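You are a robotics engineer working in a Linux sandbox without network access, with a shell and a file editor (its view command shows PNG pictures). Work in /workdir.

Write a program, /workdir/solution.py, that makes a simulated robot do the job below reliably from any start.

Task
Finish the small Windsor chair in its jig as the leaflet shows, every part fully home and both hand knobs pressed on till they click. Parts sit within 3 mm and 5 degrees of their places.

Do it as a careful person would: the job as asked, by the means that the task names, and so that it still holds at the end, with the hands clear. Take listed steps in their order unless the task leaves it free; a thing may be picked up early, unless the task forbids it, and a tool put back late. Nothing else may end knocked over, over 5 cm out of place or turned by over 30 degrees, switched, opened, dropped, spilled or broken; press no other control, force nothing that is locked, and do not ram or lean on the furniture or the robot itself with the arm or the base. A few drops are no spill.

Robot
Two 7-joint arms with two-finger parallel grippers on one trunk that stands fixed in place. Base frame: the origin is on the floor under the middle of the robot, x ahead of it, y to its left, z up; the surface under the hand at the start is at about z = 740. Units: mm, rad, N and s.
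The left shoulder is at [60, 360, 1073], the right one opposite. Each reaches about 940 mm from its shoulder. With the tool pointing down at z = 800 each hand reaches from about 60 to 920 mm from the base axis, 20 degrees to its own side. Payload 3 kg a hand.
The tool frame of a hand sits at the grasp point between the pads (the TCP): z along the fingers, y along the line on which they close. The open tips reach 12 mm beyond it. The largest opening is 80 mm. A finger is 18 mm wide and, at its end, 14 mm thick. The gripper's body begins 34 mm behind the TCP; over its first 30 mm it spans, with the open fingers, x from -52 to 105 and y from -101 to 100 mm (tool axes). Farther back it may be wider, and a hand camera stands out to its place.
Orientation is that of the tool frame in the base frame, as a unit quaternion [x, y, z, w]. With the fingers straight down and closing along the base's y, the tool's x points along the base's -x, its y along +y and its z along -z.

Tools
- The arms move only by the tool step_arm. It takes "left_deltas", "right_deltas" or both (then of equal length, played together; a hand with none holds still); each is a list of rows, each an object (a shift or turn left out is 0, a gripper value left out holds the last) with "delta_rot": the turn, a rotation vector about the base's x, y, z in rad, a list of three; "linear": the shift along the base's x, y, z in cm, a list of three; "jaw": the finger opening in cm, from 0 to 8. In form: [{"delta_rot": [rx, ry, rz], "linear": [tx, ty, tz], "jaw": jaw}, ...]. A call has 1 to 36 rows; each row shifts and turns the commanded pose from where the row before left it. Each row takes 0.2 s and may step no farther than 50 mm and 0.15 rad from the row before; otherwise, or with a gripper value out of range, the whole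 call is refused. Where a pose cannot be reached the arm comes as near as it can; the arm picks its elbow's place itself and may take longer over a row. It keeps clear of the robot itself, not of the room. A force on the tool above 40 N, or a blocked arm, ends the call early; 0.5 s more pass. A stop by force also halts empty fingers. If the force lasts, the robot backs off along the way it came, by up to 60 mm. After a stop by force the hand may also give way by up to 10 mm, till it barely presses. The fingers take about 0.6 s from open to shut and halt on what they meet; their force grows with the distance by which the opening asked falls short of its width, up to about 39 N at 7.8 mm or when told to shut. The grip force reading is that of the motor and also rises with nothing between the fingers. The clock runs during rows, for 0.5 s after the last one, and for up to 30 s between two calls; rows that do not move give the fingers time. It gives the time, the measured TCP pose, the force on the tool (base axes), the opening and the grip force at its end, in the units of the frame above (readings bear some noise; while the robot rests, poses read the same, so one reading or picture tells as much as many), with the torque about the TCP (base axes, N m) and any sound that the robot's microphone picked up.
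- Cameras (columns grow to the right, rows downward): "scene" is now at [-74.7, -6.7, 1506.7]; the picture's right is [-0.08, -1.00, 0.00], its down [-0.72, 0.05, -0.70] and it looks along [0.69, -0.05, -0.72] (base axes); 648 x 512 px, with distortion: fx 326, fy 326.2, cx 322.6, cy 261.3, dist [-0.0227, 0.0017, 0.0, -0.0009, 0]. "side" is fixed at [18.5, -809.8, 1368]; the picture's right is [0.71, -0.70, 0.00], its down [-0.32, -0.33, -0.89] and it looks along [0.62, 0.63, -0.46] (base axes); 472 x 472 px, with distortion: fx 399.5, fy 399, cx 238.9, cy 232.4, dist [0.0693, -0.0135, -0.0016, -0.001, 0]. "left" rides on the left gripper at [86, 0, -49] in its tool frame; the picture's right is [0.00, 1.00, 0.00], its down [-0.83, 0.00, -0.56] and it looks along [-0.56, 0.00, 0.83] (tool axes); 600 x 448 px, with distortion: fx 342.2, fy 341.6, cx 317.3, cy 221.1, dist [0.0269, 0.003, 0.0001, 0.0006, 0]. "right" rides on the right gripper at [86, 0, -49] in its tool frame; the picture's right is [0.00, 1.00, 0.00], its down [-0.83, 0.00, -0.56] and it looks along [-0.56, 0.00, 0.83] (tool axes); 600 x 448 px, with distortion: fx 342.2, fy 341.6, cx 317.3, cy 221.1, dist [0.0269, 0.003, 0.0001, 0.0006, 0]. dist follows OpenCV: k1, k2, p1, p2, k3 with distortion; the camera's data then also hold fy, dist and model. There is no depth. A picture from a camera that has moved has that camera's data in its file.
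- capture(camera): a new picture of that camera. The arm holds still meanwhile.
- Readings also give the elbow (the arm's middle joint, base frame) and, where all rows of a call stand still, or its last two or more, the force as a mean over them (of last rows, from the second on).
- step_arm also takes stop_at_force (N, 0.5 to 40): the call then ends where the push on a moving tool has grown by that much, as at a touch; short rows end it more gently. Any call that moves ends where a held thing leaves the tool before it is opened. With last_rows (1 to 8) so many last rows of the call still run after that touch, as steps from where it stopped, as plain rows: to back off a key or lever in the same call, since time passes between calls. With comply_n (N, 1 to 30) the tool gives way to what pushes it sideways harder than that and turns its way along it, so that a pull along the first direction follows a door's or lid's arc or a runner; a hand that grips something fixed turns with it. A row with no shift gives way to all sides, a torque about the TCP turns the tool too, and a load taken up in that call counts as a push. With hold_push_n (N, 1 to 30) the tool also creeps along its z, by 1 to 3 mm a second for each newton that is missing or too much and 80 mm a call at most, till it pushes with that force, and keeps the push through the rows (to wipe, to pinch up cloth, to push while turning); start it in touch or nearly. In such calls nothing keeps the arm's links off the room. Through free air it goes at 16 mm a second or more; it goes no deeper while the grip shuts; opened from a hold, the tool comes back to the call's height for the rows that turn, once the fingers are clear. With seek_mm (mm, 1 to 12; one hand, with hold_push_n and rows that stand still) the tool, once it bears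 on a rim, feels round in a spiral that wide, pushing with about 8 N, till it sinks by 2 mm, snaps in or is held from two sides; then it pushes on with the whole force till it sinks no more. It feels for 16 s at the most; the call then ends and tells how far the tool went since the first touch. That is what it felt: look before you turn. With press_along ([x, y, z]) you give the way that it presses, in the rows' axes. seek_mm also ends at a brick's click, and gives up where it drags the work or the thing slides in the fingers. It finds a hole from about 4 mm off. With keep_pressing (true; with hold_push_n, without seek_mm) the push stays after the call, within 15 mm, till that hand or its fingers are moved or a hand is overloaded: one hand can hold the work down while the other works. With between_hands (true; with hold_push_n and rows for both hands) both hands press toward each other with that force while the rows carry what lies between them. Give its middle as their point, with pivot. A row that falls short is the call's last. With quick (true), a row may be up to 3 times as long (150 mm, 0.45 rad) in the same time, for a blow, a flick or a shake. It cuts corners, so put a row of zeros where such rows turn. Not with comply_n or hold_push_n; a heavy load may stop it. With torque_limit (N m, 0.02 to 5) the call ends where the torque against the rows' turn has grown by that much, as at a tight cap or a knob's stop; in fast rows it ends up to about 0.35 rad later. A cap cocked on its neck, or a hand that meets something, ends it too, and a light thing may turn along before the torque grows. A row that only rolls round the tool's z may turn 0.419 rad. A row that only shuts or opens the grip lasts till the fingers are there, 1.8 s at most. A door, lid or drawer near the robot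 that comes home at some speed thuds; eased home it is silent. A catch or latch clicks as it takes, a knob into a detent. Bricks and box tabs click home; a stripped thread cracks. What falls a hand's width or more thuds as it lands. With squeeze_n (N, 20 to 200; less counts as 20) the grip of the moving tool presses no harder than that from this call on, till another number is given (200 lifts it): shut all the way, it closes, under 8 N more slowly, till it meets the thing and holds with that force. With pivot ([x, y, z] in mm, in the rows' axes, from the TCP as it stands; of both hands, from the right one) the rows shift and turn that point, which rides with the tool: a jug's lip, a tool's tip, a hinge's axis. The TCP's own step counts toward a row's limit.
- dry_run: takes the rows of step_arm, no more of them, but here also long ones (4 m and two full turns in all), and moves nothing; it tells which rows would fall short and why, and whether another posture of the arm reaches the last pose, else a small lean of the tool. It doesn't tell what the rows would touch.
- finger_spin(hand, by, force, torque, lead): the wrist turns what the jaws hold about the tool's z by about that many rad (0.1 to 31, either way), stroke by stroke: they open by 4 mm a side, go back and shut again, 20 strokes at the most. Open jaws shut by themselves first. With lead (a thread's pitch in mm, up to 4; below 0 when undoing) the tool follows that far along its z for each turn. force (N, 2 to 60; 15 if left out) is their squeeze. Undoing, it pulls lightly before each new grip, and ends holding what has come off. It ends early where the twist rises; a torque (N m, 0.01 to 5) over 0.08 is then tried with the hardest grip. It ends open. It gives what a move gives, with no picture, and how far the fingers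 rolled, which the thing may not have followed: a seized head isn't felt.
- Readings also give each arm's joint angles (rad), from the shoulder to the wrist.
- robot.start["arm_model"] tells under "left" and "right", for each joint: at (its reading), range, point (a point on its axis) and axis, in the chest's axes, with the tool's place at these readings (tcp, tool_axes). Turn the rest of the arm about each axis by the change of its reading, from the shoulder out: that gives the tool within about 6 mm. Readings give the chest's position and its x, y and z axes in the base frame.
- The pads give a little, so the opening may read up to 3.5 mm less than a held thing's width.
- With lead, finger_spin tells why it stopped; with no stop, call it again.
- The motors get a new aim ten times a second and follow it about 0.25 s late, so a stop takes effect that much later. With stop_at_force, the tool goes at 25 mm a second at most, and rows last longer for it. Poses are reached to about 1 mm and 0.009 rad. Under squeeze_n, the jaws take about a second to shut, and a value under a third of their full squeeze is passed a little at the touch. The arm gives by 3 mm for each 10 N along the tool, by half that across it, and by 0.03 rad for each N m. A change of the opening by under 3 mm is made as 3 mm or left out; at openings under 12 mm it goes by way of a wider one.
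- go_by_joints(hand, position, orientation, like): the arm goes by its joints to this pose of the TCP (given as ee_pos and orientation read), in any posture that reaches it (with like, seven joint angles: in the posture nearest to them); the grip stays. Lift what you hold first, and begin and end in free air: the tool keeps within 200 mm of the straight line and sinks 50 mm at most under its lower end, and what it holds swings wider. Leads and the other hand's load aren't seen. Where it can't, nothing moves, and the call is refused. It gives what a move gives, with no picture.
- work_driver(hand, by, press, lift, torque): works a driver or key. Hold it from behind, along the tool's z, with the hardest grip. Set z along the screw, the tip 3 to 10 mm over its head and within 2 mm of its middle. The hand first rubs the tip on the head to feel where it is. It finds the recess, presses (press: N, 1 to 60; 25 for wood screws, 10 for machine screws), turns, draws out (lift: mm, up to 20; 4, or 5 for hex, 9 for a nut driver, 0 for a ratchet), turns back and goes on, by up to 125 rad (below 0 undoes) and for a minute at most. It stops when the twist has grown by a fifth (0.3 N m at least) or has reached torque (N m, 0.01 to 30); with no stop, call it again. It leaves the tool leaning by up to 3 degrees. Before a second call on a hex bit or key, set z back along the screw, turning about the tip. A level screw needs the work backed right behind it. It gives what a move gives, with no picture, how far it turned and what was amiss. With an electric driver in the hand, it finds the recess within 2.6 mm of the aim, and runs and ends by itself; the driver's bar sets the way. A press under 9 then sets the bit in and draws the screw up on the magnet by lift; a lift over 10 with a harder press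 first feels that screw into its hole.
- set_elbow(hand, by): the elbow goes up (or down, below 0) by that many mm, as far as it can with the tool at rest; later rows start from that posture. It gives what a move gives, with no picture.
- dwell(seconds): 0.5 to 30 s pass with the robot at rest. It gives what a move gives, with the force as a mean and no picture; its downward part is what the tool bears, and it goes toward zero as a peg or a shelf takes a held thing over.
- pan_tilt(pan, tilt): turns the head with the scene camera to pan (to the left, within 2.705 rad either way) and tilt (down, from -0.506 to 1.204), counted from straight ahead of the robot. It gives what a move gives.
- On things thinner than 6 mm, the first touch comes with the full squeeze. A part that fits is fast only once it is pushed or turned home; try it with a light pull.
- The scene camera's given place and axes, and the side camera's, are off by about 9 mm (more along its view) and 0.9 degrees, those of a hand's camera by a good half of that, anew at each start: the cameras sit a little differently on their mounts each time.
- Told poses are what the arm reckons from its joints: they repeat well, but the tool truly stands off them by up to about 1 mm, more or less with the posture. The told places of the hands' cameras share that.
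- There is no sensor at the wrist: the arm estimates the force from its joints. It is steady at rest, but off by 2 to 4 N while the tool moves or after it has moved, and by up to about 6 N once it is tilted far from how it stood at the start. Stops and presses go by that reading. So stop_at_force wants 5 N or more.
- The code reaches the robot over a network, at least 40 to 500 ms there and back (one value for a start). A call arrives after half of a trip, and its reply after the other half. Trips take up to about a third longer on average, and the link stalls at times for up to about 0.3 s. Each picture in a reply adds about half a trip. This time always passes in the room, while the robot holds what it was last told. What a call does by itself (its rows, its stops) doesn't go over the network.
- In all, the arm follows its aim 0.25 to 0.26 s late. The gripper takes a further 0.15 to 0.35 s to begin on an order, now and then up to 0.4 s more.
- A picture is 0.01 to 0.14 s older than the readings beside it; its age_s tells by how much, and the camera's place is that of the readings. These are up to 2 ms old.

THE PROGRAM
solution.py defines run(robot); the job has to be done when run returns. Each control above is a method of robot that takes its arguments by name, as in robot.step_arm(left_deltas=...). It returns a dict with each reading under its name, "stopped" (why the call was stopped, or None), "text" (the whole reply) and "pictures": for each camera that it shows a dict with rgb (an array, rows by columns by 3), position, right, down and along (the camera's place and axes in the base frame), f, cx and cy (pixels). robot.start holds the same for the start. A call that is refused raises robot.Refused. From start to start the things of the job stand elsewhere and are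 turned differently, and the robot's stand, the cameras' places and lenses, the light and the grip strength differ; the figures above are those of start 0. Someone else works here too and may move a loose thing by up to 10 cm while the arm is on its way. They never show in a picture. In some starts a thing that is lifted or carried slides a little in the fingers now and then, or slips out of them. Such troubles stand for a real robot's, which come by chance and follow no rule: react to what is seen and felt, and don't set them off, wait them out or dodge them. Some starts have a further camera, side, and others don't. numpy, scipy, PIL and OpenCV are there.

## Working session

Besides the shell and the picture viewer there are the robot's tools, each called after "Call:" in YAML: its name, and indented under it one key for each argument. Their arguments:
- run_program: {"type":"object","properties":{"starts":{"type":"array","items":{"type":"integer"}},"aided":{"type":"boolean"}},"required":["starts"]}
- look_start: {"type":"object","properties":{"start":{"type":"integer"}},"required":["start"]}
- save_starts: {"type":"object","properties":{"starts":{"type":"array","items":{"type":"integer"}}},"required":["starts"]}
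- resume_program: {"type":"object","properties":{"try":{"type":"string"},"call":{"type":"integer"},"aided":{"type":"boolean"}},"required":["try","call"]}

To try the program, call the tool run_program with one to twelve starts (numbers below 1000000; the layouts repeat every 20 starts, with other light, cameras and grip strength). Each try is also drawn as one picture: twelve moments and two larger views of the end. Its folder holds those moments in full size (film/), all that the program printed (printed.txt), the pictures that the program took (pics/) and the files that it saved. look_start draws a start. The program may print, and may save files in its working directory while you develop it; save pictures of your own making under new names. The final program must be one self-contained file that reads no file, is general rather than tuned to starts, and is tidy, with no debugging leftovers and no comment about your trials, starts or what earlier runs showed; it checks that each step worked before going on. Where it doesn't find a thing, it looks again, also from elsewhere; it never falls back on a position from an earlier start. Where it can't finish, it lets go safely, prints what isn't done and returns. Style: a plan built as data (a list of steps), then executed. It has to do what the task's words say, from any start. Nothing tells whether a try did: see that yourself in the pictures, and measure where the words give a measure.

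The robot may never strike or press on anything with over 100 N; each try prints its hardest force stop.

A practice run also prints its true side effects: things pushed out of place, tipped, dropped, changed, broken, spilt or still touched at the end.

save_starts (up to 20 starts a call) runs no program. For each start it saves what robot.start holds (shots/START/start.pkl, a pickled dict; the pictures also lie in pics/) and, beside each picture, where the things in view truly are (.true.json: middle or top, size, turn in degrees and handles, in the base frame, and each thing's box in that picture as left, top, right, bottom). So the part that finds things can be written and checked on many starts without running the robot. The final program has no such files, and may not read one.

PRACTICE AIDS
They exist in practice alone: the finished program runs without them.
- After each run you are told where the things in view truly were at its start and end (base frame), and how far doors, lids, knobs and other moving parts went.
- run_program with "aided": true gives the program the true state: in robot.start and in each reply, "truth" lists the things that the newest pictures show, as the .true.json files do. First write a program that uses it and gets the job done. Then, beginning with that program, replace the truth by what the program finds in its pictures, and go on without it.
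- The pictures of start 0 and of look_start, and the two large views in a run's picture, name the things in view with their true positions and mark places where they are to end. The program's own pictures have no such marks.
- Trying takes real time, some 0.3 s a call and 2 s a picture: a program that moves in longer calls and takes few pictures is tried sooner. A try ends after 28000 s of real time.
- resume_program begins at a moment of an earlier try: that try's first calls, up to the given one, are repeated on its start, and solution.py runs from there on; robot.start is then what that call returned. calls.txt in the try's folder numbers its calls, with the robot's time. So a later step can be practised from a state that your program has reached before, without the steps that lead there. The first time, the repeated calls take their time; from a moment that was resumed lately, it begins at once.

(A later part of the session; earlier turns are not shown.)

```bash
cd /workdir && cp solution.py sol_031.py && cat src/a_geom.py src/b_kit.py
```

```text
"""Finishes the small Windsor chair in its jig, in the order that the leaflet shows."""
import copy
import heapq
from contextlib import suppress
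from dataclasses import dataclass, replace
from functools import cache, cached_property, partial
from itertools import islice, product

import cv2
import numpy as np
from scipy import fft, ndimage
from scipy.optimize import least_squares
from scipy.spatial import Delaunay, cKDTree
from scipy.spatial.transform import Rotation

X, Y, Z = np.eye(3)


# ---------------------------------------------------------------- poses

def unit(v):
    v = np.asarray(v, float)
    return v / np.maximum(np.linalg.norm(v, axis=-1, keepdims=True), 1e-12)


def turn(rotvec):
    return Rotation.from_rotvec(rotvec).as_matrix()


def about(axis, degrees):
    return turn(np.asarray(axis, float) * np.radians(degrees))


def either_way(*amounts):
    return [0] + [sign * amount for amount in amounts for sign in (1, -1)]


def wrap(degrees):
    return (degrees + 180) % 360 - 180


def bearing(v):
    return float(np.degrees(np.arctan2(v[1], v[0])))


def angle_between(a, b):
    return float(np.degrees(np.arccos(np.clip(unit(a) @ unit(b), -1, 1))))


def swing(a, b):
    """The smallest turn that takes direction a to direction b."""
    axis = np.cross(a, b)
    return about(unit(axis) if np.linalg.norm(axis) > 1e-9 else X, angle_between(a, b))


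class Pose:
    """A place p (mm) and axes R; pose(points) maps points out of that frame."""

    def __init__(self, p=(0, 0, 0), R=np.eye(3)):
        self.p, self.R = np.array(p, float), np.array(R, float)

    def __call__(self, points):
        return np.asarray(points, float) @ self.R.T + self.p

    def __mul__(self, other):
        return Pose(self(other.p), self.R @ other.R)

    def inverse(self):
        return Pose(-self.p @ self.R, self.R.T)

    def local(self, points):
        return (np.asarray(points, float) - self.p) @ self.R

    def shifted(self, by):
        return Pose(self.p + by, self.R)

    def nudged(self, d):
        return Pose(self.p + d[:3], turn(d[3:]) @ self.R)

    def to(self, other):
        """Shift and rotation vector that lead to the other pose."""
        return np.r_[other.p - self.p, Rotation.from_matrix(other.R @ self.R.T).as_rotvec()]

    def near(self, other, mm):
        """Whether the other pose is within so many mm, a turn counting as at 200 mm from its axis."""
        return np.linalg.norm(self.to(other) * (1, 1, 1, 200, 200, 200)) < mm

    @property
    def yaw(self):
        return bearing(self.R[:, 0])

    @property
    def lean(self):
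        return angle_between(self.R[:, 2], Z)

    @property
    def lies(self):
        return 45 < self.lean < 135


def level(x, y, z, yaw=0.0):
    return Pose((x, y, z), about(Z, yaw))


def unrolled(pose):
    """The pose of a part that lies on its side, without any roll about its length."""
    across = unit(np.cross(Z, pose.R[:, 2]))
    return Pose(pose.p, np.c_[np.cross(across, pose.R[:, 2]), across, pose.R[:, 2]])


def hand_axes(azimuth, tilt=0.0):
    """Fingers down, then tipped toward the azimuth by tilt; the camera trails behind."""
    return about(Z, azimuth) @ about(Y, -tilt) @ np.diag([-1.0, 1.0, -1.0])


# ---------------------------------------------------------------- shapes

class Solid:
    """A closed surface of stacked rings: bottom to top, each counter-clockwise."""

    def __init__(self, rings):
        v = self.rings = np.asarray(rings, float)
        beside = np.roll(v, -1, 1)
        self.quads = np.stack([v[:-1], beside[:-1], beside[1:], v[1:]], 2)
        self.normals = unit(np.cross(beside[1:] - v[:-1], v[1:] - beside[:-1]))
        self.middles = self.quads.mean(2)

    def contour(self, eye):
        """Ends of the edges between faces turned to and from the eye, with the face in front on their left."""
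        front = ((eye - self.middles) * self.normals).sum(-1) > 0
        beside = np.roll(front, -1, 1)
        above = np.vstack([front[1:], front[-1:]])
        q = self.quads
        pairs = [q[front & ~beside][:, [1, 2]], q[~front & beside][:, [2, 1]],
                 q[front & ~above][:, [2, 3]], q[~front & above][:, [3, 2]]]
        return np.concatenate(pairs), q[front]

    def cloud(self, spacing=6.0):
        """Points spread over the surface."""
        points = []
        for a, b, c, d in self.quads.reshape(-1, 4, 3):
            nu = int(max(np.linalg.norm(b - a), np.linalg.norm(c - d)) / spacing) + 2
            nv = int(max(np.linalg.norm(d - a), np.linalg.norm(c - b)) / spacing) + 2
            points.append(np.linspace(np.linspace(a, b, nu), np.linspace(d, c, nu), nv).reshape(-1, 3))
        points = np.concatenate(points)
        return points[np.unique(np.round(points / (0.6 * spacing)), axis=0, return_index=True)[1]]


def heading(degrees):
    a = np.radians(degrees)
    return np.stack([np.cos(a), np.sin(a), np.zeros_like(a)], -1)


def lathe(profile, at=(0, 0, 0), sides=24):
    """A turned part from (height, radius) pairs."""
    profile = [(profile[0][0], 0)] + list(profile) + [(profile[-1][0], 0)]
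    ring = heading(np.arange(sides) * 360 / sides)
    return Solid([ring * r + h * Z + at for h, r in profile])


def rod(foot, top, radius):
    ring = radius * heading(np.arange(0.0, 360, 30))
    return Solid([0 * ring + foot, ring + foot, ring + top, 0 * ring + top])


def slab(profile, at=(0, 0, 0)):
    """A four-sided part from (height, half size in x, half size in y)."""
    profile = [(profile[0][0], 0, 0)] + list(profile) + [(profile[-1][0], 0, 0)]
    corners = np.array([[1, -1, 0], [1, 1, 0], [-1, 1, 0], [-1, -1, 0]])
    return Solid([corners * (a, b, 0) + h * Z + at for h, a, b in profile])


def box(x, y, z):
    """A block that spans these ranges."""
    return slab([(h, (x[1] - x[0]) / 2, (y[1] - y[0]) / 2) for h in z], (np.mean(x), np.mean(y), 0))


def bow(span, arms, profile):
    """A rail bent round the seat's back, with straight arms and round ends, from (height, half width) pairs."""
    angles = np.linspace(-span, span, int(span / 2.5) + 1)
    line = list(BOW_CENTRE + BOW_RADIUS * heading(angles))
    if arms:
        line = [line[0] - arms * X] + line + [line[-1] - arms * X]
        angles = np.r_[-span, angles, span]
    cap = np.array([45, 90, 135])
    line = np.array(line + line[-1:] * 3 + line[::-1] + line[:1] * 3)
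    out = heading(np.r_[angles, span + cap, angles[::-1] + 180, 180 - span + cap])
    profile = [(profile[0][0], 0)] + list(profile) + [(profile[-1][0], 0)]
    return Solid([line + out * w + h * Z for h, w in profile])


# ---------------------------------------------------------------- the kit
# The seat's frame lies in its top, midway between the legs; x points to the back of the chair.

BOW_CENTRE, BOW_RADIUS = np.array([16.0, 0, 0]), 88.0
BENCH = -135.0
LEG_ENDS = np.array([[42, -36, 0], [42, 36, 0], [-42, -52, 0], [-42, 52, 0]], float)
FEET = np.array([[97, -76, -125], [97, 76, -125], [-72, -95, -125], [-72, 95, -125]], float)
LONG_HOLES = BOW_CENTRE + BOW_RADIUS * heading(np.array([-40.0, -20, 0, 20, 40]))
SHORT_HOLES = BOW_CENTRE + BOW_RADIUS * heading(np.array([-63.0, 63, -86, 86]))
POST_HOLES = np.array([[-20, -88, 0], [-20, 88, 0]], float)

PALE, CHERRY, WALNUT, LEG_END = (1.3, 0, -1), (1.5, -0.5, -1), (1, -0.7, -0.6), (0.3, -1, 0)
WHITE, DARK = (1, 1, 1), (-1, -0.5, 0)


@dataclass
class Wood:
    """How a wood stands out from the bench and from pale wood, and by how much its hues differ from the seat's."""
    tints: tuple
    hues: tuple
    spread: tuple = (0.5, 0.07, 0.1)


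PALE_WOOD = Wood((PALE, WHITE), (-0.2, -0.01, -0.06))
CHERRY_WOOD = Wood((CHERRY, DARK), (-0.6, 0.3, 0.05))
WALNUT_WOOD = Wood((WALNUT, DARK), (-1.1, 0.13, -0.1), (0.65, 0.085, 0.11))


@dataclass(eq=False)
class Shape:
    """Solids in the thing's own frame, and the mix of red, green and blue that is stronger on it than around it."""
    solids: list
    tint: tuple = PALE
    spacing: float = 6.0

    @cached_property
    def points(self):
        return np.concatenate([s.cloud(self.spacing) for s in self.solids])

    @property
    def length(self):
        return self.points[:, 2].max()

    @cached_property
    def centre(self):
        return (self.points.min(0) + self.points.max(0)) / 2

    @cached_property
    def plain(self):
        """The same shape, to be seen against any background."""
        return replace(self, tint=None)

    def stencil(self, ring, height):
        """One level outline of each solid, for a thing that stands at this height."""
        return [(s.rings[ring] + height * Z, self.tint) for s in self.solids]

    def resting(self, R):
        """The pose in which the thing, turned like this, rests on the origin."""
        points = self.points @ R.T
        return Pose(-np.r_[(R @ Z)[:2] * self.length / 2, points[:, 2].min()], R)

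    @cached_property
    def lying(self):
        """The pose in which a slender thing rests on its side."""
        return min((self.resting(about(Y, tilt)) for tilt in np.arange(85, 95, 0.25)),
                   key=lambda pose: pose(self.points)[:, 2].mean())

    def rest_stencil(self, rest, height):
        """Level outlines of a thing that rests like this at this height: one if it is low, more if it stands tall."""
        rings = rest.shifted(height * Z)(self.solids[0].rings)
        if rest.lies:
            left, right = (rings[np.arange(len(rings)), (side * rings[..., 1]).argmax(1)] for side in (1, -1))
            outline = np.vstack([right, left[::-1]])
            return [(outline * (1, 1, 0) + outline[:, 2].mean() * Z, self.tint)]
        return [(ring[::int(rest.R[2, 2])], self.tint) for ring in (rings[2:-2:2] if self.length > 40 else rings[3:4])]


def seat_outline():
    half = list(BOW_CENTRE + 105 * heading(np.arange(0.0, 81, 10)))
    half += [(-53, 111, 0), (-69, 106, 0), (-79, 91, 0), (-84, 45, 0)]
    half = np.array(half, float)
    return np.vstack([half, half[:0:-1] * (1, -1, 1)])


SEAT = Shape([Solid([seat_outline() * s + h * Z for h, s in [(-24, 0), (-24, 1), (0, 1), (0, 0)]])])
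DISCS = Shape([lathe([(-0.01, 9.5), (0, 9.5)], at, 48) for at in LEG_ENDS], LEG_END)
JIG = Shape([box((-97, 125), (-122, 122), (BENCH, BENCH + 10))]
            + [rod(foot, end + 0.2 * (foot - end), 12) for foot, end in zip(FEET, LEG_ENDS)], spacing=10)
RACK = Shape([box((-75, 75), (-109, 109), (0, 19))], WALNUT, 9)
BLOCK = Shape([box((-17.5, 17.5), (-85, 85), (0, 15))])
REST = Shape([box((-6, 6), (-105, 105), (0, 5)), box((6, 134), (-6, 6), (0, 5)), box((84, 134), (-6, 6), (5, 11.5))]
             + [box((-6, 6), y, (5, 11.5)) for y in ((-105, -68), (68, 105))], WALNUT)
LEAFLET = Shape([Solid([box((x, 150), (-225, 225), (h, h)).rings[k]
                        for k, x, h in [(0, 0, 0), (1, 0, 0), (2, 90, 275), (3, 90, 275)]])], WHITE, 16)
OTHER_KIT = Shape([box((-80, 80), (-62, 62), (0, 20)), box((-62, 62), (-42, 42), (20, 190))], WALNUT, 12)
UNEXPLORED = Shape([box((-200, 190), (-500, 450), (50, 60)), box((190, 300), (-500, 300), (125, 135))], spacing=20)


@dataclass(eq=False)
class Hold:
    """A way to grip a part: the tool's pose in the part's frame, the width there, and how much worse it is than the best."""
    tool: Pose
    width: float
    cost: float
    skew: float = 0.0       # by how many degrees the shutting fingers first turn a part that lies askew between them
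    slanted: bool = False   # whether the hand comes along its fingers instead of straight down

    @property
    def span(self):
        """How much room the part needs between the open fingers."""
        return 18 * np.tan(np.radians(abs(self.skew))) + self.width / np.cos(np.radians(self.skew))

    def way_up(self, pose):
        """The way by which the hand leaves a part in this pose, for each mm of height."""
        along = pose.R @ self.tool.R[:, 2]
        return along / along[2] if self.slanted else Z

    def squared(self, pose, share=1.0):
        """The pose of a part once the fingers have turned it, by that share of the skew."""
        pivot = level(*pose(self.tool.p))
        return pivot * level(0, 0, 0, share * self.skew) * pivot.inverse() * pose

    def fits(self, opening):
        return min(0.5 * self.width, 9) < opening < self.span + 2.5


def holds(point, width, tilts, azimuths=(0,), cost=0.0, **options):
    return [Hold(Pose(point, hand_axes(a, t)), width, cost + (t / 45) ** 2, **options) for a in azimuths for t in tilts]


def bow_holds(angle, height, width, tilts, cost):
    point = BOW_CENTRE + BOW_RADIUS * heading(float(angle)) + height * Z
    return holds(point, width, tilts, (angle - 90, angle + 90), cost)


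def side_hold(shape, rest, along, azimuth, tilt, cost, ahead=0, **options):
    """A hold on a part that rests on its side, so far ahead of the fingers' middle, with their tips just down to the bench."""
    axes, points = hand_axes(azimuth, tilt), rest(shape.points)
    middle = rest(along * Z) * X - ahead * heading(float(azimuth))
    tool = Pose(middle + (np.abs(axes[2]) @ (9, 0, 12) + 0.3) * Z, axes)
    between = np.abs((points - middle) @ heading(float(azimuth))) < 9
    return Hold(rest.inverse() * tool, 2 * np.abs(tool.local(points[between])[:, 1]).max(), cost, **options)


@dataclass(eq=False)
class Kind:
    """A kind of part and how to handle it."""
    name: str
    shape: Shape
    holds: list
    spins: tuple            # turns about its z that leave it the same
    stroke: int             # how far it travels from first meeting the chair till it is home
    push: float             # the force that takes it there
    wood: Wood
    hover: float = 26.0     # how high over the chair it is lined up
    stands: bool = False    # whether it can be set down upright on the bench
    side: float = None      # where along its z it is gripped, if it can rest on its side
    odd_rests: tuple = (np.eye(3),)     # how else it may be turned after a fall

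    def __post_init__(self):
        shape = self.shape
        self.guises = [replace(shape, tint=tint) for tint in self.wood.tints]
        self.rests = [shape.lying] * bool(self.side) + [shape.resting(R) for R in self.odd_rests]
        for rest, (tilt, cost) in product(self.rests, [(-45, 3), (-35, 3.5)]):
            if rest.lies:
                self.holds.append(side_hold(shape, rest, self.side, 0, tilt, cost + 6 * self.stands))
            elif rest.lean > 90:
                self.holds.append(side_hold(shape, shape.lying, shape.length - self.side, 180, tilt, cost))

    @cached_property
    def rescues(self):
        """Holds for getting a part that lies on its side out into the open."""
        length = self.shape.length
        if length < 40:
            ways = [(length / 2, azimuth, ahead, 0, abs(wrap(2 * azimuth)) / 90 + ahead / 5)
                    for azimuth in range(0, 360, 15) for ahead in (0, 8)]
        else:
            ways = [(along, azimuth, 0, skew, (skew / 25) ** 2 + abs(along - length / 2) / 80) for azimuth in (0, 180)
                    for along in np.linspace(10, length - 8, 1 + round(length / 30)) for skew in either_way(15, 30, 45, 60)]
        return [side_hold(self.shape, rest, along, azimuth, tilt, 1 + cost + (tilt / 45) ** 2 + slanted, ahead, skew=skew, slanted=slanted)
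                for rest in self.rests if rest.lies for along, azimuth, ahead, skew, cost in ways
                for tilt, slanted in RESCUE_TILTS if tilt > -30 or not skew]

    @property
    def entered(self):
        """A part that stands less proud than this is surely in its hole."""
        return self.stroke - 6


ROUND, LEANS, BOTH_WAYS = tuple(range(0, 360, 10)), (-15, 0, 10, 20, 30, 40, 50, 60), (-30, -15, 0, 15, 30)
RESCUE_TILTS = [(tilt, False) for tilt in (-45, -25, -12, 0, 12, 25)] + [(25, True)]
SPINDLE_BODY = [(0, 3.1), (1.2, 3.95), (18, 3.95), (38, 6.1), (52, 5.9), (74, 5.2), (74, 3.55)]
POST_BODY = [(0, 4), (1.2, 4.9), (20, 4.9), (20, 6), (22.5, 7.9), (26.5, 6.4), (33, 9), (42.5, 9.1), (59, 6),
             (66, 8.7), (74, 8.7), (74, 4.4), (92, 4.4), (95, 2.6)]

WEDGE = Kind("wedge", Shape([slab([(0, 0.9, 7), (29, 2.5, 7)])], DARK),
             holds(29 * Z, 14, (0,)) + holds(30 * Z, 14, (-20, -10, 10, 20), cost=0.3) + holds(31 * Z, 14, (-30, 30), cost=0.6),
             (0, 180), 12, 15, WALNUT_WOOD, hover=14, side=26, odd_rests=(about(X, 90) @ about(Y, 90),))
LONG = Kind("long spindle", Shape([lathe(SPINDLE_BODY + [(172, 3.55), (178, 1.2)])]),
            holds(158 * Z, 7.2, LEANS), ROUND, 18, 15, PALE_WOOD, side=158)
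SHORT = Kind("short spindle", Shape([lathe(SPINDLE_BODY + [(80, 3.5), (85.5, 1.2)])]),
             holds(62 * Z, 12, LEANS), ROUND, 18, 15, PALE_WOOD, side=62)
POST = Kind("arm post", Shape([lathe(POST_BODY)], CHERRY), holds(68 * Z, 17.2, LEANS), ROUND, 18, 15, CHERRY_WOOD, side=71)
RAIL = Kind("arm rail", Shape([bow(90, 46, [(0, 9.5), (1, 10.5), (11, 10.5), (12, 9.5)])]),
            [hold for height, cost in [(7, 0), (11, 0.3), (14.5, 0.8)] for side in (-1, 1)
             for hold in holds((0, 88 * side, height), 21, BOTH_WAYS, (0, 180), cost + 0.2)
             + bow_holds(75 * side, height, 21, BOTH_WAYS, cost)]
            + [hold for height in (7, 13.5) for angle in either_way(25, 50)
               for hold in bow_holds(angle, height, 21, (0,), 0.5 + abs(angle) / 100)],
            (0,), 103, 15, PALE_WOOD, stands=True)
KNOB = Kind("hand knob", Shape([lathe([(0, 9.1), (2, 10.5), (10.8, 10.5), (12.5, 9.55), (15, 8), (16.9, 4)])], WALNUT),
            holds(14 * Z, 21, (0,)) + holds(15.5 * Z, 21, (-15, 15), cost=1) + holds((-3, 0, 16), 21, (21, 26), cost=1.5)
            + holds((-4, 0, 17), 21, (30,), cost=2.5) + holds((-4, 0, 16), 21, (26,), cost=3.5, slanted=True),
            ROUND, 9, 18, WALNUT_WOOD, hover=16, stands=True, side=16.5, odd_rests=(np.eye(3), about(X, 180)))
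CREST = Kind("crest rail", Shape([bow(53.8, 0, [(0, 8), (1, 9), (28.5, 9), (30, 7.5)])]),
             [hold for angle in either_way(12, 24, 36)
              for hold in bow_holds(angle, 18, 18, BOTH_WAYS, (angle / 15) ** 2)],
             (0,), 15, 18, PALE_WOOD, stands=True)

IN_RACK = ([(LONG, level(55, y, 6)) for y in (-90, -45, 0, 45, 90)]
           + [(SHORT, level(0, y, 6)) for y in (-67.5, -22.5, 22.5, 67.5)]
           + [(POST, level(-55, y, 6)) for y in (-45, 45)])
IN_BLOCK = [(WEDGE, level(0, y, 5)) for y in (-60, -20, 20, 60)]
```

```bash
cd /workdir && cat src/c_vision.py
```

```text
# ---------------------------------------------------------------- pictures

FAR = 1e6


def hues(rgb):
    """The logarithms of brightness, of red over green and of green over blue."""
    return np.log(np.maximum(rgb, 1) + 4) @ np.array([[1 / 3, 1, 0], [1 / 3, -1, 1], [1 / 3, 0, -1]])


class View:
    """A picture with its camera. base is the robot's frame; mount corrects the camera's told place."""

    def __init__(self, picture, base=Pose(), mount=Pose()):
        self.rgb = picture["rgb"].astype(np.float32)
        u, _, vt = np.linalg.svd(np.array([picture["right"], picture["down"], picture["along"]], float).T)
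        self.told = Pose(picture["position"], u @ vt)
        self.pose = base * self.told * mount
        self.focal = np.array([picture["f"], picture.get("fy", picture["f"])], float)
        self.centre = np.array([picture["cx"], picture["cy"]], float)
        self.dist = np.array(picture.get("dist", np.zeros(5)), float)
        self.depth = np.full(self.rgb.shape[:2], FAR, np.float32)

    def project(self, points, pose=None):
        q = (pose or self.pose).local(points)
        x, y = np.moveaxis(np.clip(q[..., :2] / np.maximum(q[..., 2:], 1e-3), -3, 3), -1, 0)
        r2 = np.minimum(x * x + y * y, 3)
        k1, k2, p1, p2, k3 = self.dist
        gain = 1 + r2 * (k1 + r2 * (k2 + r2 * k3))
        return self.centre + self.focal * np.stack([x * gain + 2 * p1 * x * y + p2 * (r2 + 2 * x * x),
                                                    y * gain + 2 * p2 * x * y + p1 * (r2 + 2 * y * y)], -1)

    def sample(self, image, pixels, smooth=cv2.INTER_LINEAR):
        pixels = np.asarray(pixels, np.float32)
        return cv2.remap(image, pixels[..., 0], pixels[..., 1], smooth, borderMode=cv2.BORDER_REPLICATE)

    def colours(self, points, inward=0):
        """The hues at these points, or so many pixels aside from them."""
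        return hues(self.sample(self.rgb, (self.project(points) + inward)[None])[0])

    def shows(self, points):
        """Which points lie in the picture with nothing known in front of them."""
        pixels, depth = self.project(points), self.pose.local(points)[..., 2]
        height, width = self.depth.shape
        inside = ((pixels > 3) & (pixels < (width - 4, height - 4))).all(-1) & (depth > 20)
        u, v = np.moveaxis(np.where(inside[..., None], pixels, 0).round().astype(int), -1, 0)
        return inside & (depth < self.depth[v, u])

    def behind(self, things, rim=2, ahead=0.0):
        """This view without what lies behind the given (shape, pose) pairs, or up to so far ahead of them."""
        faces = np.concatenate([pose(s.contour(pose.local(self.pose.p))[1])
                                for shape, pose in things for s in shape.solids] + [np.zeros((0, 4, 3))])
        corners = self.pose.local(faces)
        order = [k for k in np.argsort(-corners[..., 2].mean(1)) if corners[k, :, 2].min() > 5]
        index = np.full(self.depth.shape, -1, np.int32)
        for k, face in zip(order, self.project(faces[order]).round().astype(np.int32)):
            cv2.fillConvexPoly(index, face, int(k))
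        v, u = np.nonzero(index >= 0)
        rays = (np.c_[u, v] - self.centre) / self.focal
        rays = np.c_[rays / (1 + self.dist[0] * (rays ** 2).sum(1, keepdims=True)), np.ones(len(u))]
        normals, k = np.cross(corners[:, 2] - corners[:, 0], corners[:, 3] - corners[:, 1]), index[v, u]
        reach = (normals * corners[:, 0]).sum(1)[k] / np.minimum((normals[k] * rays).sum(1), -1e-9)
        depth = np.full_like(self.depth, FAR)
        depth[v, u] = np.clip(reach, corners[..., 2].min(1)[k], corners[..., 2].max(1)[k]) - ahead
        view = copy.copy(self)
        view.depth = np.minimum(self.depth, cv2.erode(depth, np.ones((2 * rim + 1,) * 2, np.uint8)))
        return view

    def less(self, backdrop):
        """What has changed since an earlier picture from the same place."""
        gain = np.median((self.rgb + 1) / (backdrop.rgb + 1), axis=(0, 1))
        view = copy.copy(self)
        view.rgb = 50 * np.tanh(np.abs(self.rgb - gain * backdrop.rgb) / 40)
        return view

    def outline(self, shape, pose, spacing=2.0):
        """Points on the thing's silhouette (in its own frame) and the outward directions there (in the picture)."""
        contours = [s.contour(pose.local(self.pose.p)) for s in shape.solids]
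        edges, faces = (np.concatenate(c) for c in zip(*contours))
        ends = self.project(pose(edges))
        along = ends[:, 1] - ends[:, 0]
        reached = np.r_[0, np.cumsum(np.linalg.norm(along, axis=1))]
        marks = np.interp(np.arange(spacing / 2, reached[-1], max(spacing, reached[-1] / 600)),
                          reached, np.arange(len(reached)))
        index, share = marks.astype(int), (marks % 1)[:, None]
        points = edges[index, 0] * (1 - share) + edges[index, 1] * share
        normals = unit(along[index]) @ np.array([[0, 1], [-1, 0]])
        pixels = self.project(pose(points))
        keep = self.shows(pose(points))
        if keep.any():
            corner = pixels[keep].min(0) - 4
            mask = np.zeros((3 * (pixels[keep].max(0) + 4 - corner)).astype(int)[::-1], np.uint8)
            for face in (3 * (self.project(pose(faces)) - corner)).round().astype(np.int32):
                cv2.fillConvexPoly(mask, face, 1)
            u, v = (3 * (pixels[keep] + 1.2 * normals[keep] - corner)).round().astype(int).T
            keep[keep] = mask[v, u] == 0
        return points[keep], normals[keep]

    def edges(self, shape, pose, reach):
        """Seeks the thing's edge across its silhouette: points, directions, pixels found and their weights."""
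        points, normals = self.outline(shape, pose)
        if len(points) == 0:
            return points, normals, normals, np.zeros(0)
        pixels = self.project(pose(points))
        steps = np.arange(-reach - 2, reach + 2.01, 0.25)
        across = pixels[:, None] + steps[:, None] * normals[:, None]
        aside = normals[:, None] @ np.array([[0, 0.8], [-0.8, 0]])
        colours = sum(self.sample(self.rgb, across + k * aside, cv2.INTER_CUBIC) for k in (-1, 0, 1)) / 3
        fall = -4 * ndimage.gaussian_filter1d(colours, 2.5, axis=1, order=1, mode="nearest")
        strength = np.linalg.norm(fall, axis=2) if reach < 1.6 or shape.tint is None else fall @ unit(shape.tint)
        peaks = (strength >= np.roll(strength, 1, 1)) & (strength > np.roll(strength, -1, 1))
        score = np.where(peaks & (np.abs(steps) <= reach), strength, 0) * np.exp(-0.5 * (steps / reach) ** 2)
        rows, best = np.arange(len(points)), score.argmax(1)
        weight = np.where(score[rows, best] > 0, np.clip((strength[rows, best] - 1.5) / 5, 0, 1), 0)
        # The lens blurs light, not pixel values, so the edge lies where the light falls off fastest.
        steepness = np.linalg.norm(fall * np.abs(colours) ** 1.2, axis=2)
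        best = np.clip(np.where(np.abs(steps - steps[best, None]) < 0.8, steepness, -1).argmax(1), 1, len(steps) - 2)
        a, b, c = (steepness[rows, best + k] for k in (-1, 0, 1))
        offset = steps[best] + 0.125 * np.clip((c - a) / np.maximum(2 * b - a - c, 1e-6), -1, 1)
        return points, normals, pixels + offset[:, None] * normals, weight


FLAT = (30, 30, 0.01, 1e-5, 1e-5, 0.5)
FREE = (30, 30, 30, 0.5, 0.5, 0.5)


def misfit(view, pose, edges):
    points, normals, found, weight = edges
    return ((view.project(pose(points)) - found) * normals).sum(1) * np.sqrt(weight)


def fit(shape, pose, views, freedom=FLAT, reach=6.0, frame=None):
    """Moves a shape onto its edges in the views. Gives its pose and the share of its silhouette that is confirmed.

    freedom says how far it may be off: mm along, then rad about, the axes of the frame."""
    frame = frame or Pose(pose.p)
    inside, d = frame.inverse() * pose, np.zeros(6)

    def moved(q):
        return frame * Pose().nudged(q * freedom) * inside

    for r in [r for r in (reach, reach * 0.7, reach * 0.45) if r > 2] + [2, 2, 1.5, 1.2]:
        found = [(v, v.edges(shape, moved(d), r)) for v in views]
        if sum(e[3].sum() for _, e in found) < 5:
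            return pose, 0.0

        def errors(q):
            at = moved(q)
            return np.concatenate([misfit(v, at, e) for v, e in found])

        jacobian = np.stack([errors(d + 1e-4 * k) for k in np.eye(6)], 1) / 1e-4 - errors(d)[:, None] / 1e-4
        for _ in range(4):
            e0 = errors(d)
            weighted = jacobian.T / (1 + (e0 / (0.25 * r)) ** 2) / r ** 2
            d = d - np.linalg.solve(weighted @ jacobian + np.eye(6), weighted @ e0 + d)
    return moved(d), support(shape, moved(d), views)


def likeliest(shape, guesses, views):
    """Of (penalty, pose) guesses that differ little from the first, the pose whose silhouette lies best on edges."""
    penalties, poses = zip(*guesses)
    scores = -len(views) * np.array(penalties, float)
    for view in views:
        points, normals = view.outline(shape, poses[0])
        if len(points) > 5:
            blur = max(0.8, 0.6 * view.focal[0] / np.linalg.norm(poses[0](points) - view.pose.p, axis=1).mean())
            pixels = view.project(np.array([pose(points) for pose in poses]))
            fall = sum(normals[:, k, None] * view.sample(ndimage.gaussian_filter(view.rgb, (blur, blur, 0), order), pixels)
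                       for k, order in enumerate([(0, 1, 0), (1, 0, 0)]))
            strength = blur * np.linalg.norm(fall, axis=2)
            scores += (strength / (strength + 5)).sum(1) / max(len(points), 30)
    return poses[scores.argmax()]


def support(shape, pose, views):
    """The share of a thing's silhouette that lies on edges in the views."""
    hits = []
    for view in views:
        points, normals, found, weight = view.edges(shape, pose, 1.5)
        hits.append(weight * (np.abs(((view.project(pose(points)) - found) * normals).sum(1)) < 0.9))
    hits = np.concatenate(hits)
    return float(hits.sum() / max(len(hits), 15))


def likeness(kind, pose, views):
    """How well, from 0 to 1, the inside of a part's silhouette has the colour of its wood."""
    off = [np.full((1, 3), 9.0)]
    for view in views:
        points, normals = view.outline(kind.shape, pose)
        if len(points):
            inset = max(2.5, 3 * view.focal[0] / np.linalg.norm(pose.p - view.pose.p))
            off.append(view.colours(pose(points), -inset * normals) - view.seat_hues - kind.wood.hues)
    return min(1.0, 2.2 * np.exp(-0.5 * ((np.concatenate(off) / kind.wood.spread) ** 2).sum(1)).mean())


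def search(stencil, views, area, yaws, cell=2.5, count=1, earlier=()):
    """Where a thing's level outlines best match the views: a list of (score, pose), the best first.

    stencil holds (polygon, tint) pairs, area is (x from, x to, y from, y to); what the earlier views show doesn't count."""
    xs, ys = np.arange(area[0], area[1], cell), np.arange(area[2], area[3], cell)
    layers = {}
    for polygon, tint in stencil:
        closed = np.vstack([polygon, polygon[:1]]) if len(polygon) > 2 else np.asarray(polygon, float)
        reached = np.r_[0, np.cumsum(np.linalg.norm(np.diff(closed, axis=0), axis=1))]
        marks = np.interp(np.linspace(0, reached[-1], int(reached[-1] / 1.5) + 1, endpoint=False),
                          reached, np.arange(len(reached)))
        index = marks.astype(int)
        along = closed[index + 1] - closed[index]
        layers.setdefault((round(float(closed[0, 2]), 1), tint), []).append(
            np.hstack([closed[index] + along * (marks % 1)[:, None], np.cross(unit(along), Z)]))
    layers = {key: np.concatenate(value) for key, value in layers.items()}
    radius = int(max(np.linalg.norm(v[:, :2], axis=1).max() for v in layers.values()) / cell) + 2
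    size = [cv2.getOptimalDFTSize(len(a) + 2 * radius) for a in (ys, xs)]
    grid = np.stack(np.meshgrid(area[0] + cell * (np.arange(size[1]) - radius),
                                area[2] + cell * (np.arange(size[0]) - radius)), -1)
    fields = {key: fft.rfft2(slopes(views, grid, *key) - slopes(earlier, grid, *key)) for key in layers}
    total = sum(len(v) for v in layers.values())
    best, best_yaw = np.full((len(ys), len(xs)), -1.0), np.zeros((len(ys), len(xs)))
    for yaw in yaws:
        spectrum = 0
        for key, marks in layers.items():
            column, row, _ = (np.round(marks[:, :3] @ about(Z, yaw).T / cell).astype(int) + radius).T
            kernel = np.zeros((2, *size), np.float32)
            for k, weights in enumerate((marks[:, 3:] @ about(Z, yaw).T).T[:2]):
                np.add.at(kernel[k], (row, column), weights / total)
            spectrum = spectrum + (fields[key] * np.conj(fft.rfft2(kernel))).sum(0)
        score = fft.irfft2(spectrum, size)[:len(ys), :len(xs)]
        best_yaw[score > best] = yaw
        best = np.maximum(best, score)
    found = []
    for _ in range(count):
        row, column = np.unravel_index(best.argmax(), best.shape)
        found.append((float(best[row, column]), level(xs[column], ys[row], 0, best_yaw[row, column])))
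        best[np.hypot(xs - xs[column], ys[:, None] - ys[row]) < 15] = -1
    return found


def slopes(views, grid, height, tint):
    """The direction in which a tint falls off, over a level grid, as a mean of the views that show each place."""
    points = np.dstack([grid, np.full(grid.shape[:2], height)])
    total, seen = 0, 0
    for view in views:
        pixels = view.project(points)
        image = cv2.GaussianBlur(np.sqrt(view.rgb) @ np.float32(unit(tint)), (0, 0), 0.7)
        flat = cv2.GaussianBlur(view.sample(image, pixels), (0, 0), 0.7)
        fall = -np.array(np.gradient(flat)[::-1])
        shown = view.shows(points)
        total = total + shown * fall / (np.hypot(*fall) + 0.12)
        seen = seen + shown
    return np.float32(total / np.maximum(seen, np.clip(len(views), 1, 1.5)))
```

```bash
cd /workdir && cat src/d_arm.py src/e_cal.py
```

```text
# ---------------------------------------------------------------- hands

CAMERA = Pose((86, 0, -49), np.array([[0, 1, 0], [-0.8264, 0, -0.5631], [-0.5631, 0, 0.8264]]).T)
BODY = np.array([[(-21, 21), (-102, 102), (-66, -34)], [(-32, 32), (-104, 104), (-112, -66)],
                 [(-53, -20), (-17, 17), (-82, -42)], [(76, 109), (-15, 15), (-82, -47)],
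                 [(20, 80), (-8, 8), (-97, -62)], [(-45, 45), (-26, 26), (-295, -105)],
                 [(-36, 36), (-36, 36), (-295, -105)], [(-26, 26), (-45, 45), (-295, -105)],
                 [(-28, 28), (0, 92), (-148, -108)]], float)
UPPER_ARM, FOREARM, WRIST_OFFSET, HAND_LENGTH, ELBOW_KINK = 326.6, 392.8, 88.0, 207.0, 0.2116
# Balls round the forearm, as (back from the wrist, toward its flat side, radius).
FOREARM_BALLS = np.array([(0, 0, 60), (0, 75, 56), (95, 75, 50), (180, 45, 56), (265, 10, 64), (370, 0, 85)], float)


@cache
def ball(radius):
    return Shape([lathe(list(radius * heading(np.arange(-60.0, 61, 30))[:, 1::-1]), sides=10)], spacing=25)


def hand_boxes(opening):
    """The hand as blocks in its tool frame: two finger tips, two finger roots, then the body."""
    w = opening / 2
    return np.concatenate([[[(-9, 9), (w, w + 14), (-12, 12)], [(-9, 9), (-w - 14, -w), (-12, 12)],
                            [(-10, 10), (w + 6, w + 26), (-34, -12)], [(-10, 10), (-w - 26, -w - 6), (-34, -12)]], BODY])


@cache
def hand_shape(opening):
    return Shape([box(*b) for b in hand_boxes(opening)], spacing=14)


def aimed(target, azimuth, elevation, distance, aside=0.0, ahead=0.0):
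    """The tool pose from which the hand's camera looks down at a target."""
    R = hand_axes(azimuth, 55.7 - elevation)
    eye = np.asarray(target, float) - R @ CAMERA.R @ (aside, ahead, distance)
    return Pose(eye - R @ CAMERA.p, R)


MOVED = "isn't where it was"


class Hopeless(Exception):
    """The job can't be finished."""


class Trouble(Exception):
    """Something didn't go as planned; it is worth another try."""


class Blocked(Trouble):
    """A hand can't get to where it should."""


class Bumped(Trouble):
    """A hand has met something on its way."""


class Lost(Trouble):
    """A part isn't where it was thought to be."""

    def __init__(self, thing, how=MOVED):
        super().__init__(f"the {thing.kind.name} {how}")
        thing.lost, thing.measured = True, False


class Fallen(Lost):
    """A part is lost and may lie any way up."""

    def __init__(self, thing, how):
        super().__init__(thing, how)
        thing.fallen = True


@dataclass
class Load:
    """What a hand holds: the thing, its pose in the tool's frame and its width between the fingers."""
    thing: object
    pose: Pose
    width: float


@dataclass
class Posture:
    """How an arm stands: its wrist and elbow, the direction of its forearm and that of the forearm's flat side."""
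    wrist: np.ndarray
    elbow: np.ndarray
    forearm: np.ndarray
    flat: np.ndarray

    @property
    def centres(self):
        return self.wrist + FOREARM_BALLS[:, :2] @ np.array([-self.forearm, self.flat])

    @property
    def balls(self):
        return [(ball(radius), Pose(centre)) for centre, radius in zip(self.centres, FOREARM_BALLS[:, 2])]


class Hand:
    """One arm with its gripper and camera. All poses are in the seat's frame, in which the robot stands at base."""

    def __init__(self, robot, side, readings):
        self.robot, self.side, self.readings = robot, side, readings
        self.sign = 1 if side == "left" else -1
        self.base, self.mount, self.seat_hues = Pose(), Pose(), None
        self.rest = Pose((450, 450 * self.sign, 1150), hand_axes(0))
        self.load = None
        self.failures = []
        self.clicked = False

    def reading(self, name):
        return np.array(self.readings[f"{self.side}_{name}"], float)

    @property
    def model(self):
        return self.readings["arm_model"][self.side]

    @property
    def pose(self):
        return self.base * Pose(self.reading("ee_pos"), Rotation.from_quat(self.reading("orientation")).as_matrix())

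    @property
    def opening(self):
        return float(self.reading("opening"))

    @property
    def force(self):
        return self.base.R @ self.reading("contact_force")

    @property
    def shoulder(self):
        return self.base((60, 360 * self.sign, 1073))

    @property
    def shape(self):
        return hand_shape(round(self.opening))

    @property
    def bulk(self):
        """The hand, its forearm and its load, as (shape, pose) pairs."""
        carried = [(self.load.thing.shape, self.pose * self.load.pose)] if self.load else []
        return [(self.shape, self.pose)] + self.posture.balls + carried

    def azimuth(self, pose):
        """The hand's heading, counted so that the wrist's end stops don't lie between any two of them."""
        middle = bearing(pose.p - self.shoulder) - 45 * self.sign
        return middle + wrap(bearing(pose.R[:, 1]) - 90 - middle)

    @property
    def posture(self):
        """How the arm stands now, from its joint readings."""
        model = self.model
        link, points, axes = self.base * Pose(self.readings["chest position"]), [], []
        for point, axis, angle in zip(model["point"], model["axis"], self.reading("joint angles") - model["at"]):
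            points.append(link(point))
            axes.append(link.R @ axis)
            R = turn(angle * np.array(axis))
            link = link * Pose(point - R @ point, R)
        return Posture(points[5], points[3], -self.sign * axes[4], -self.sign * axes[5])

    def posture_at(self, pose):
        """How the arm would stand in this pose with its elbow up."""
        z, shoulder = pose.R[:, 2], self.shoulder
        flange = pose.p - HAND_LENGTH * z
        out = unit((flange - shoulder) * (1, 1, 0))
        across = unit(out - z * (out @ z))
        for _ in range(4):
            line = flange - WRIST_OFFSET * across - shoulder
            length = min(max(np.linalg.norm(line), 150), UPPER_ARM + FOREARM - 0.5)
            ahead = line / np.linalg.norm(line)
            down = unit(ahead * ahead[2] - Z)
            bend = np.arccos((length ** 2 + FOREARM ** 2 - UPPER_ARM ** 2) / (2 * length * FOREARM))
            forearm = np.cos(bend + ELBOW_KINK) * ahead + np.sin(bend + ELBOW_KINK) * down
            across = unit(forearm - z * (forearm @ z) + 0.3 * across)
        wrist = flange - WRIST_OFFSET * across
        elbow = wrist - FOREARM * (np.cos(bend) * ahead + np.sin(bend) * down)
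        return Posture(wrist, elbow, forearm, self.sign * np.cross(z, across))

    def strain(self, pose):
        """How near the arm is to its limits in this pose: 0 is at ease, over 1 out of reach."""
        posture = self.posture_at(pose)
        line = posture.wrist - self.shoulder
        length, twist = np.linalg.norm(line), self.sign * (self.azimuth(pose) - bearing(pose.p - self.shoulder))
        sideways = unit((-line[1], line[0], 0))
        raised, rolled_over = np.cross(pose.R[:, 2], posture.forearm) @ sideways, self.sign * posture.flat @ sideways
        straight = 1 - angle_between(pose.R[:, 2], posture.forearm) / 25
        return max(0, (length - 650) / 55, (350 - length) / 80, (twist - 75) / 32, (-165 - twist) / 32,
                   (raised + 0.1) / 0.6, 0.98 * rolled_over, straight * (1 + rolled_over), (330 - self.base.local(pose.p)[0]) / 110)

    def failures_near(self, pose):
        """How often the hand has lately failed in a pose much like this one."""
        return sum(pose.near(other, 80) for other in self.failures)

    def between(self, here, there, pace=45.0):
        """Evenly spaced poses that lead from here to there."""
        a, b = self.azimuth(here), self.azimuth(there)
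        first = about(Z, -a) @ here.R
        rest = Rotation.from_matrix(about(Z, -b) @ there.R @ first.T).as_rotvec()
        angle = np.hypot(np.radians(b - a), np.linalg.norm(rest)) + min(np.radians(abs(b - a)), abs(rest[2]))
        n = int(max(np.linalg.norm(there.p - here.p) / pace, angle / (0.003 * min(pace, 45)))) + 1
        return [Pose(here.p + s * (there.p - here.p), about(Z, a + s * (b - a)) @ turn(s * rest) @ first)
                for s in np.arange(1, n + 1) / n]

    def through(self, poses, pace=45.0):
        path = [self.pose]
        for there in poses:
            if not path[-1].near(there, 0.05):
                path += self.between(path[-1], there, pace)
        return path

    def row(self, step):
        return {"linear": list(step[:3] @ self.base.R / 10), "delta_rot": list(step[3:] @ self.base.R)}

    def call(self, control, **arguments):
        try:
            reply = getattr(self.robot, control)(**arguments)
        except self.robot.Refused as refusal:
            raise Trouble(f"the robot refused {control}: {refusal}") from refusal
        self.readings.update(reply)
        self.clicked |= any(sound in str(reply.get("heard")) for sound in ("snap", "click"))
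        counted(self, control, reply)  #D
        return reply

    def play(self, rows, **options):
        for first in range(0, len(rows), 36):
            reply = self.call("step_arm", **{f"{self.side}_deltas": rows[first:first + 36]}, **options)
            if self.load and self.opening < 0.4 * self.load.width:
                thing = self.load.thing
                thing.pose, self.load = self.pose * self.load.pose, None
                raise Fallen(thing, "slipped out of the fingers")
            if reply["stopped"]:
                break
        return reply

    def reaches(self, *poses):
        """Asks the robot whether the hand can go through these poses."""
        path = self.through(poses)
        path = path[:-1:len(path) // 35 + 1] + path[-1:]
        rows = [self.row(a.to(b)) for a, b in zip(path, path[1:])]
        if not rows:
            return True
        reply = self.call("dry_run", **{f"{self.side}_deltas": rows})
        short(self, path, reply)  #D
        return "fall short" not in reply["text"]

    def go(self, *poses, pace=45.0, jaw=None):
        """Moves through the poses at pace mm a row and makes sure that the hand has arrived."""
        path = self.through(poses, pace)
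        if len(path) == 1 and jaw is None:
            return
        rows = [self.row(a.to(b)) for a, b in zip(path, path[1:])] + [self.row(np.zeros(6))]
        if jaw is not None:
            rows[0]["jaw"] = jaw / 10
        reply = self.play(rows)
        off = self.pose.to(path[-1])
        if reply["stopped"]:
            raise Bumped(f"the {self.side} hand was {reply['stopped']}")
        if np.linalg.norm(off[:3]) > 8 or np.linalg.norm(off[3:]) > 0.08:
            raise Blocked(f"the {self.side} hand didn't arrive")

    def follow(self, way, jaw=None):
        """Goes along a way, putting the elbow right before and after its last stretch."""
        pace = 35 if self.load else 45
        self.go(*way[:-1], pace=pace, jaw=jaw)
        self.raise_elbow()
        if not way[-1].near(way[-2], 0.05):
            self.go(way[-1], pace=pace)
            self.raise_elbow()

    def raise_elbow(self):
        """Brings the elbow back up if it has swung aside."""
        for _ in range(2):
            posture = self.posture
            aside = (posture.elbow - self.shoulder) @ unit(np.cross(Z, posture.wrist - self.shoulder))
            if abs(aside) > 45:
                self.call("set_elbow", hand=self.side, by=300)
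                note("  elbow", self.side, aside, self.reading("joint angles"), self.posture.wrist - self.posture_at(self.pose).wrist)  #D

    @property
    def winding(self):
        """How far the upper arm or the forearm has turned about itself."""
        joints = np.abs(self.reading("joint angles"))
        return max(joints[2], joints[4] - 0.9)

    def climb(self, height):
        """Goes straight up; a wrist that is bent backward gets room by a turn of the fingers toward the forearm's line."""
        for _ in range(int((height - self.pose.p[2]) / 25)):
            ease = np.cross(self.pose.R[:, 2], self.posture.forearm) * (self.reading("joint angles")[5] < -0.3)
            self.play([self.row(np.r_[25 * Z, 0.25 * ease])])
            note("  climb", self.pose.p, self.reading("joint angles"))  #D

    def unwind(self):
        """Goes to the place of rest by the joints, so that the arm is straight again; this needs free air."""
        try:
            self.call("go_by_joints", hand=self.side, position=list(self.rest.p), like=self.model["at"],
                      orientation=list(Rotation.from_matrix(self.rest.R).as_quat()))
        except Trouble as e:  #R         except Trouble:
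            note("  unwind refused", e)  #D
            self.go(self.base * self.rest)
        note("  unwound", self.side, self.reading("joint angles"))  #D

    def straight(self, by, pace):
        n = int(np.linalg.norm(by) / pace) + 1
        return [self.row(np.r_[by, 0, 0, 0] / n)] * n

    def shift(self, by, pace=45.0, **options):
        """Shifts the hand without turning it."""
        return self.play(self.straight(by, pace), **options)

    def feel(self, by, slowly=25.0):
        """Shifts the hand till it meets something, slowly over the last mm; tells whether it did."""
        last = unit(by) * min(slowly, np.linalg.norm(by))
        return bool(self.play(self.straight(by - last, 45) + self.straight(last, 2), stop_at_force=8)["stopped"])

    def settle(self, target, point=(0, 0, 0), within=0.35):
        """Shifts the hand till a point that rides with it is at the target."""
        for _ in range(3):
            off = target - self.pose(point)
            if np.linalg.norm(off * (1, 1, 0.4)) < within:
                break
            self.shift(off)

    def grip(self, opening, **options):
        return self.play([{"jaw": opening / 10}], **options)

    def release(self, opening):
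        """Opens the fingers and draws them back."""
        self.load = None
        self.grip(opening)
        self.shift(-60 * self.pose.R[:, 2], 15)

    def look(self):
        view = View(self.call("capture", camera=self.side)["pictures"][self.side], self.base, self.mount)
        view.hand, view.seat_hues = self.pose, self.seat_hues
        return view.behind([(Shape(self.shape.solids[:4]), self.pose)], 5)


def calibrate(views):
    """From several pictures of the four leg ends: how the camera sits on its mount, and where the robot stands."""
    scale = np.array([5, 5, 10, 0.01, 0.01, 0.01, 20, 20, 20, 0.001, 0.001, 0.1])
    found = []
    for view in views:
        _, guess = search(DISCS.stencil(2, 0), [view], (-45, 45, -45, 45), np.arange(-10, 11, 2), 1.5)[0]
        seat, _ = fit(DISCS, guess, [view], (10, 10, 15, 0.02, 0.02, 0.05), 8)
        seat, share = fit(DISCS, seat, [view], FREE, 3)
        if share > 0.6:
            found.append((view, view.project(seat(LEG_ENDS))))
    if len(found) < 5:
        raise Trouble("the leg ends on the seat can't be made out")
    guess = found[0][0].told * found[0][0].pose.inverse()

    def solution(q):
        return Pose().nudged(q[:6] * scale[:6]), guess.nudged(q[6:] * scale[6:])

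    def errors(q):
        mount, seat = solution(q)
        return np.concatenate([(v.project(seat(LEG_ENDS), v.told * mount) - seen).ravel() / 0.5
                               for v, seen in found] + [q])
    solved = least_squares(errors, np.zeros(12), loss="soft_l1")
    if np.median(np.abs(solved.fun)) > 1.5:
        raise Trouble("the pictures of the seat don't agree")
    mount, seat = solution(solved.x)
    return mount, seat.inverse()
```

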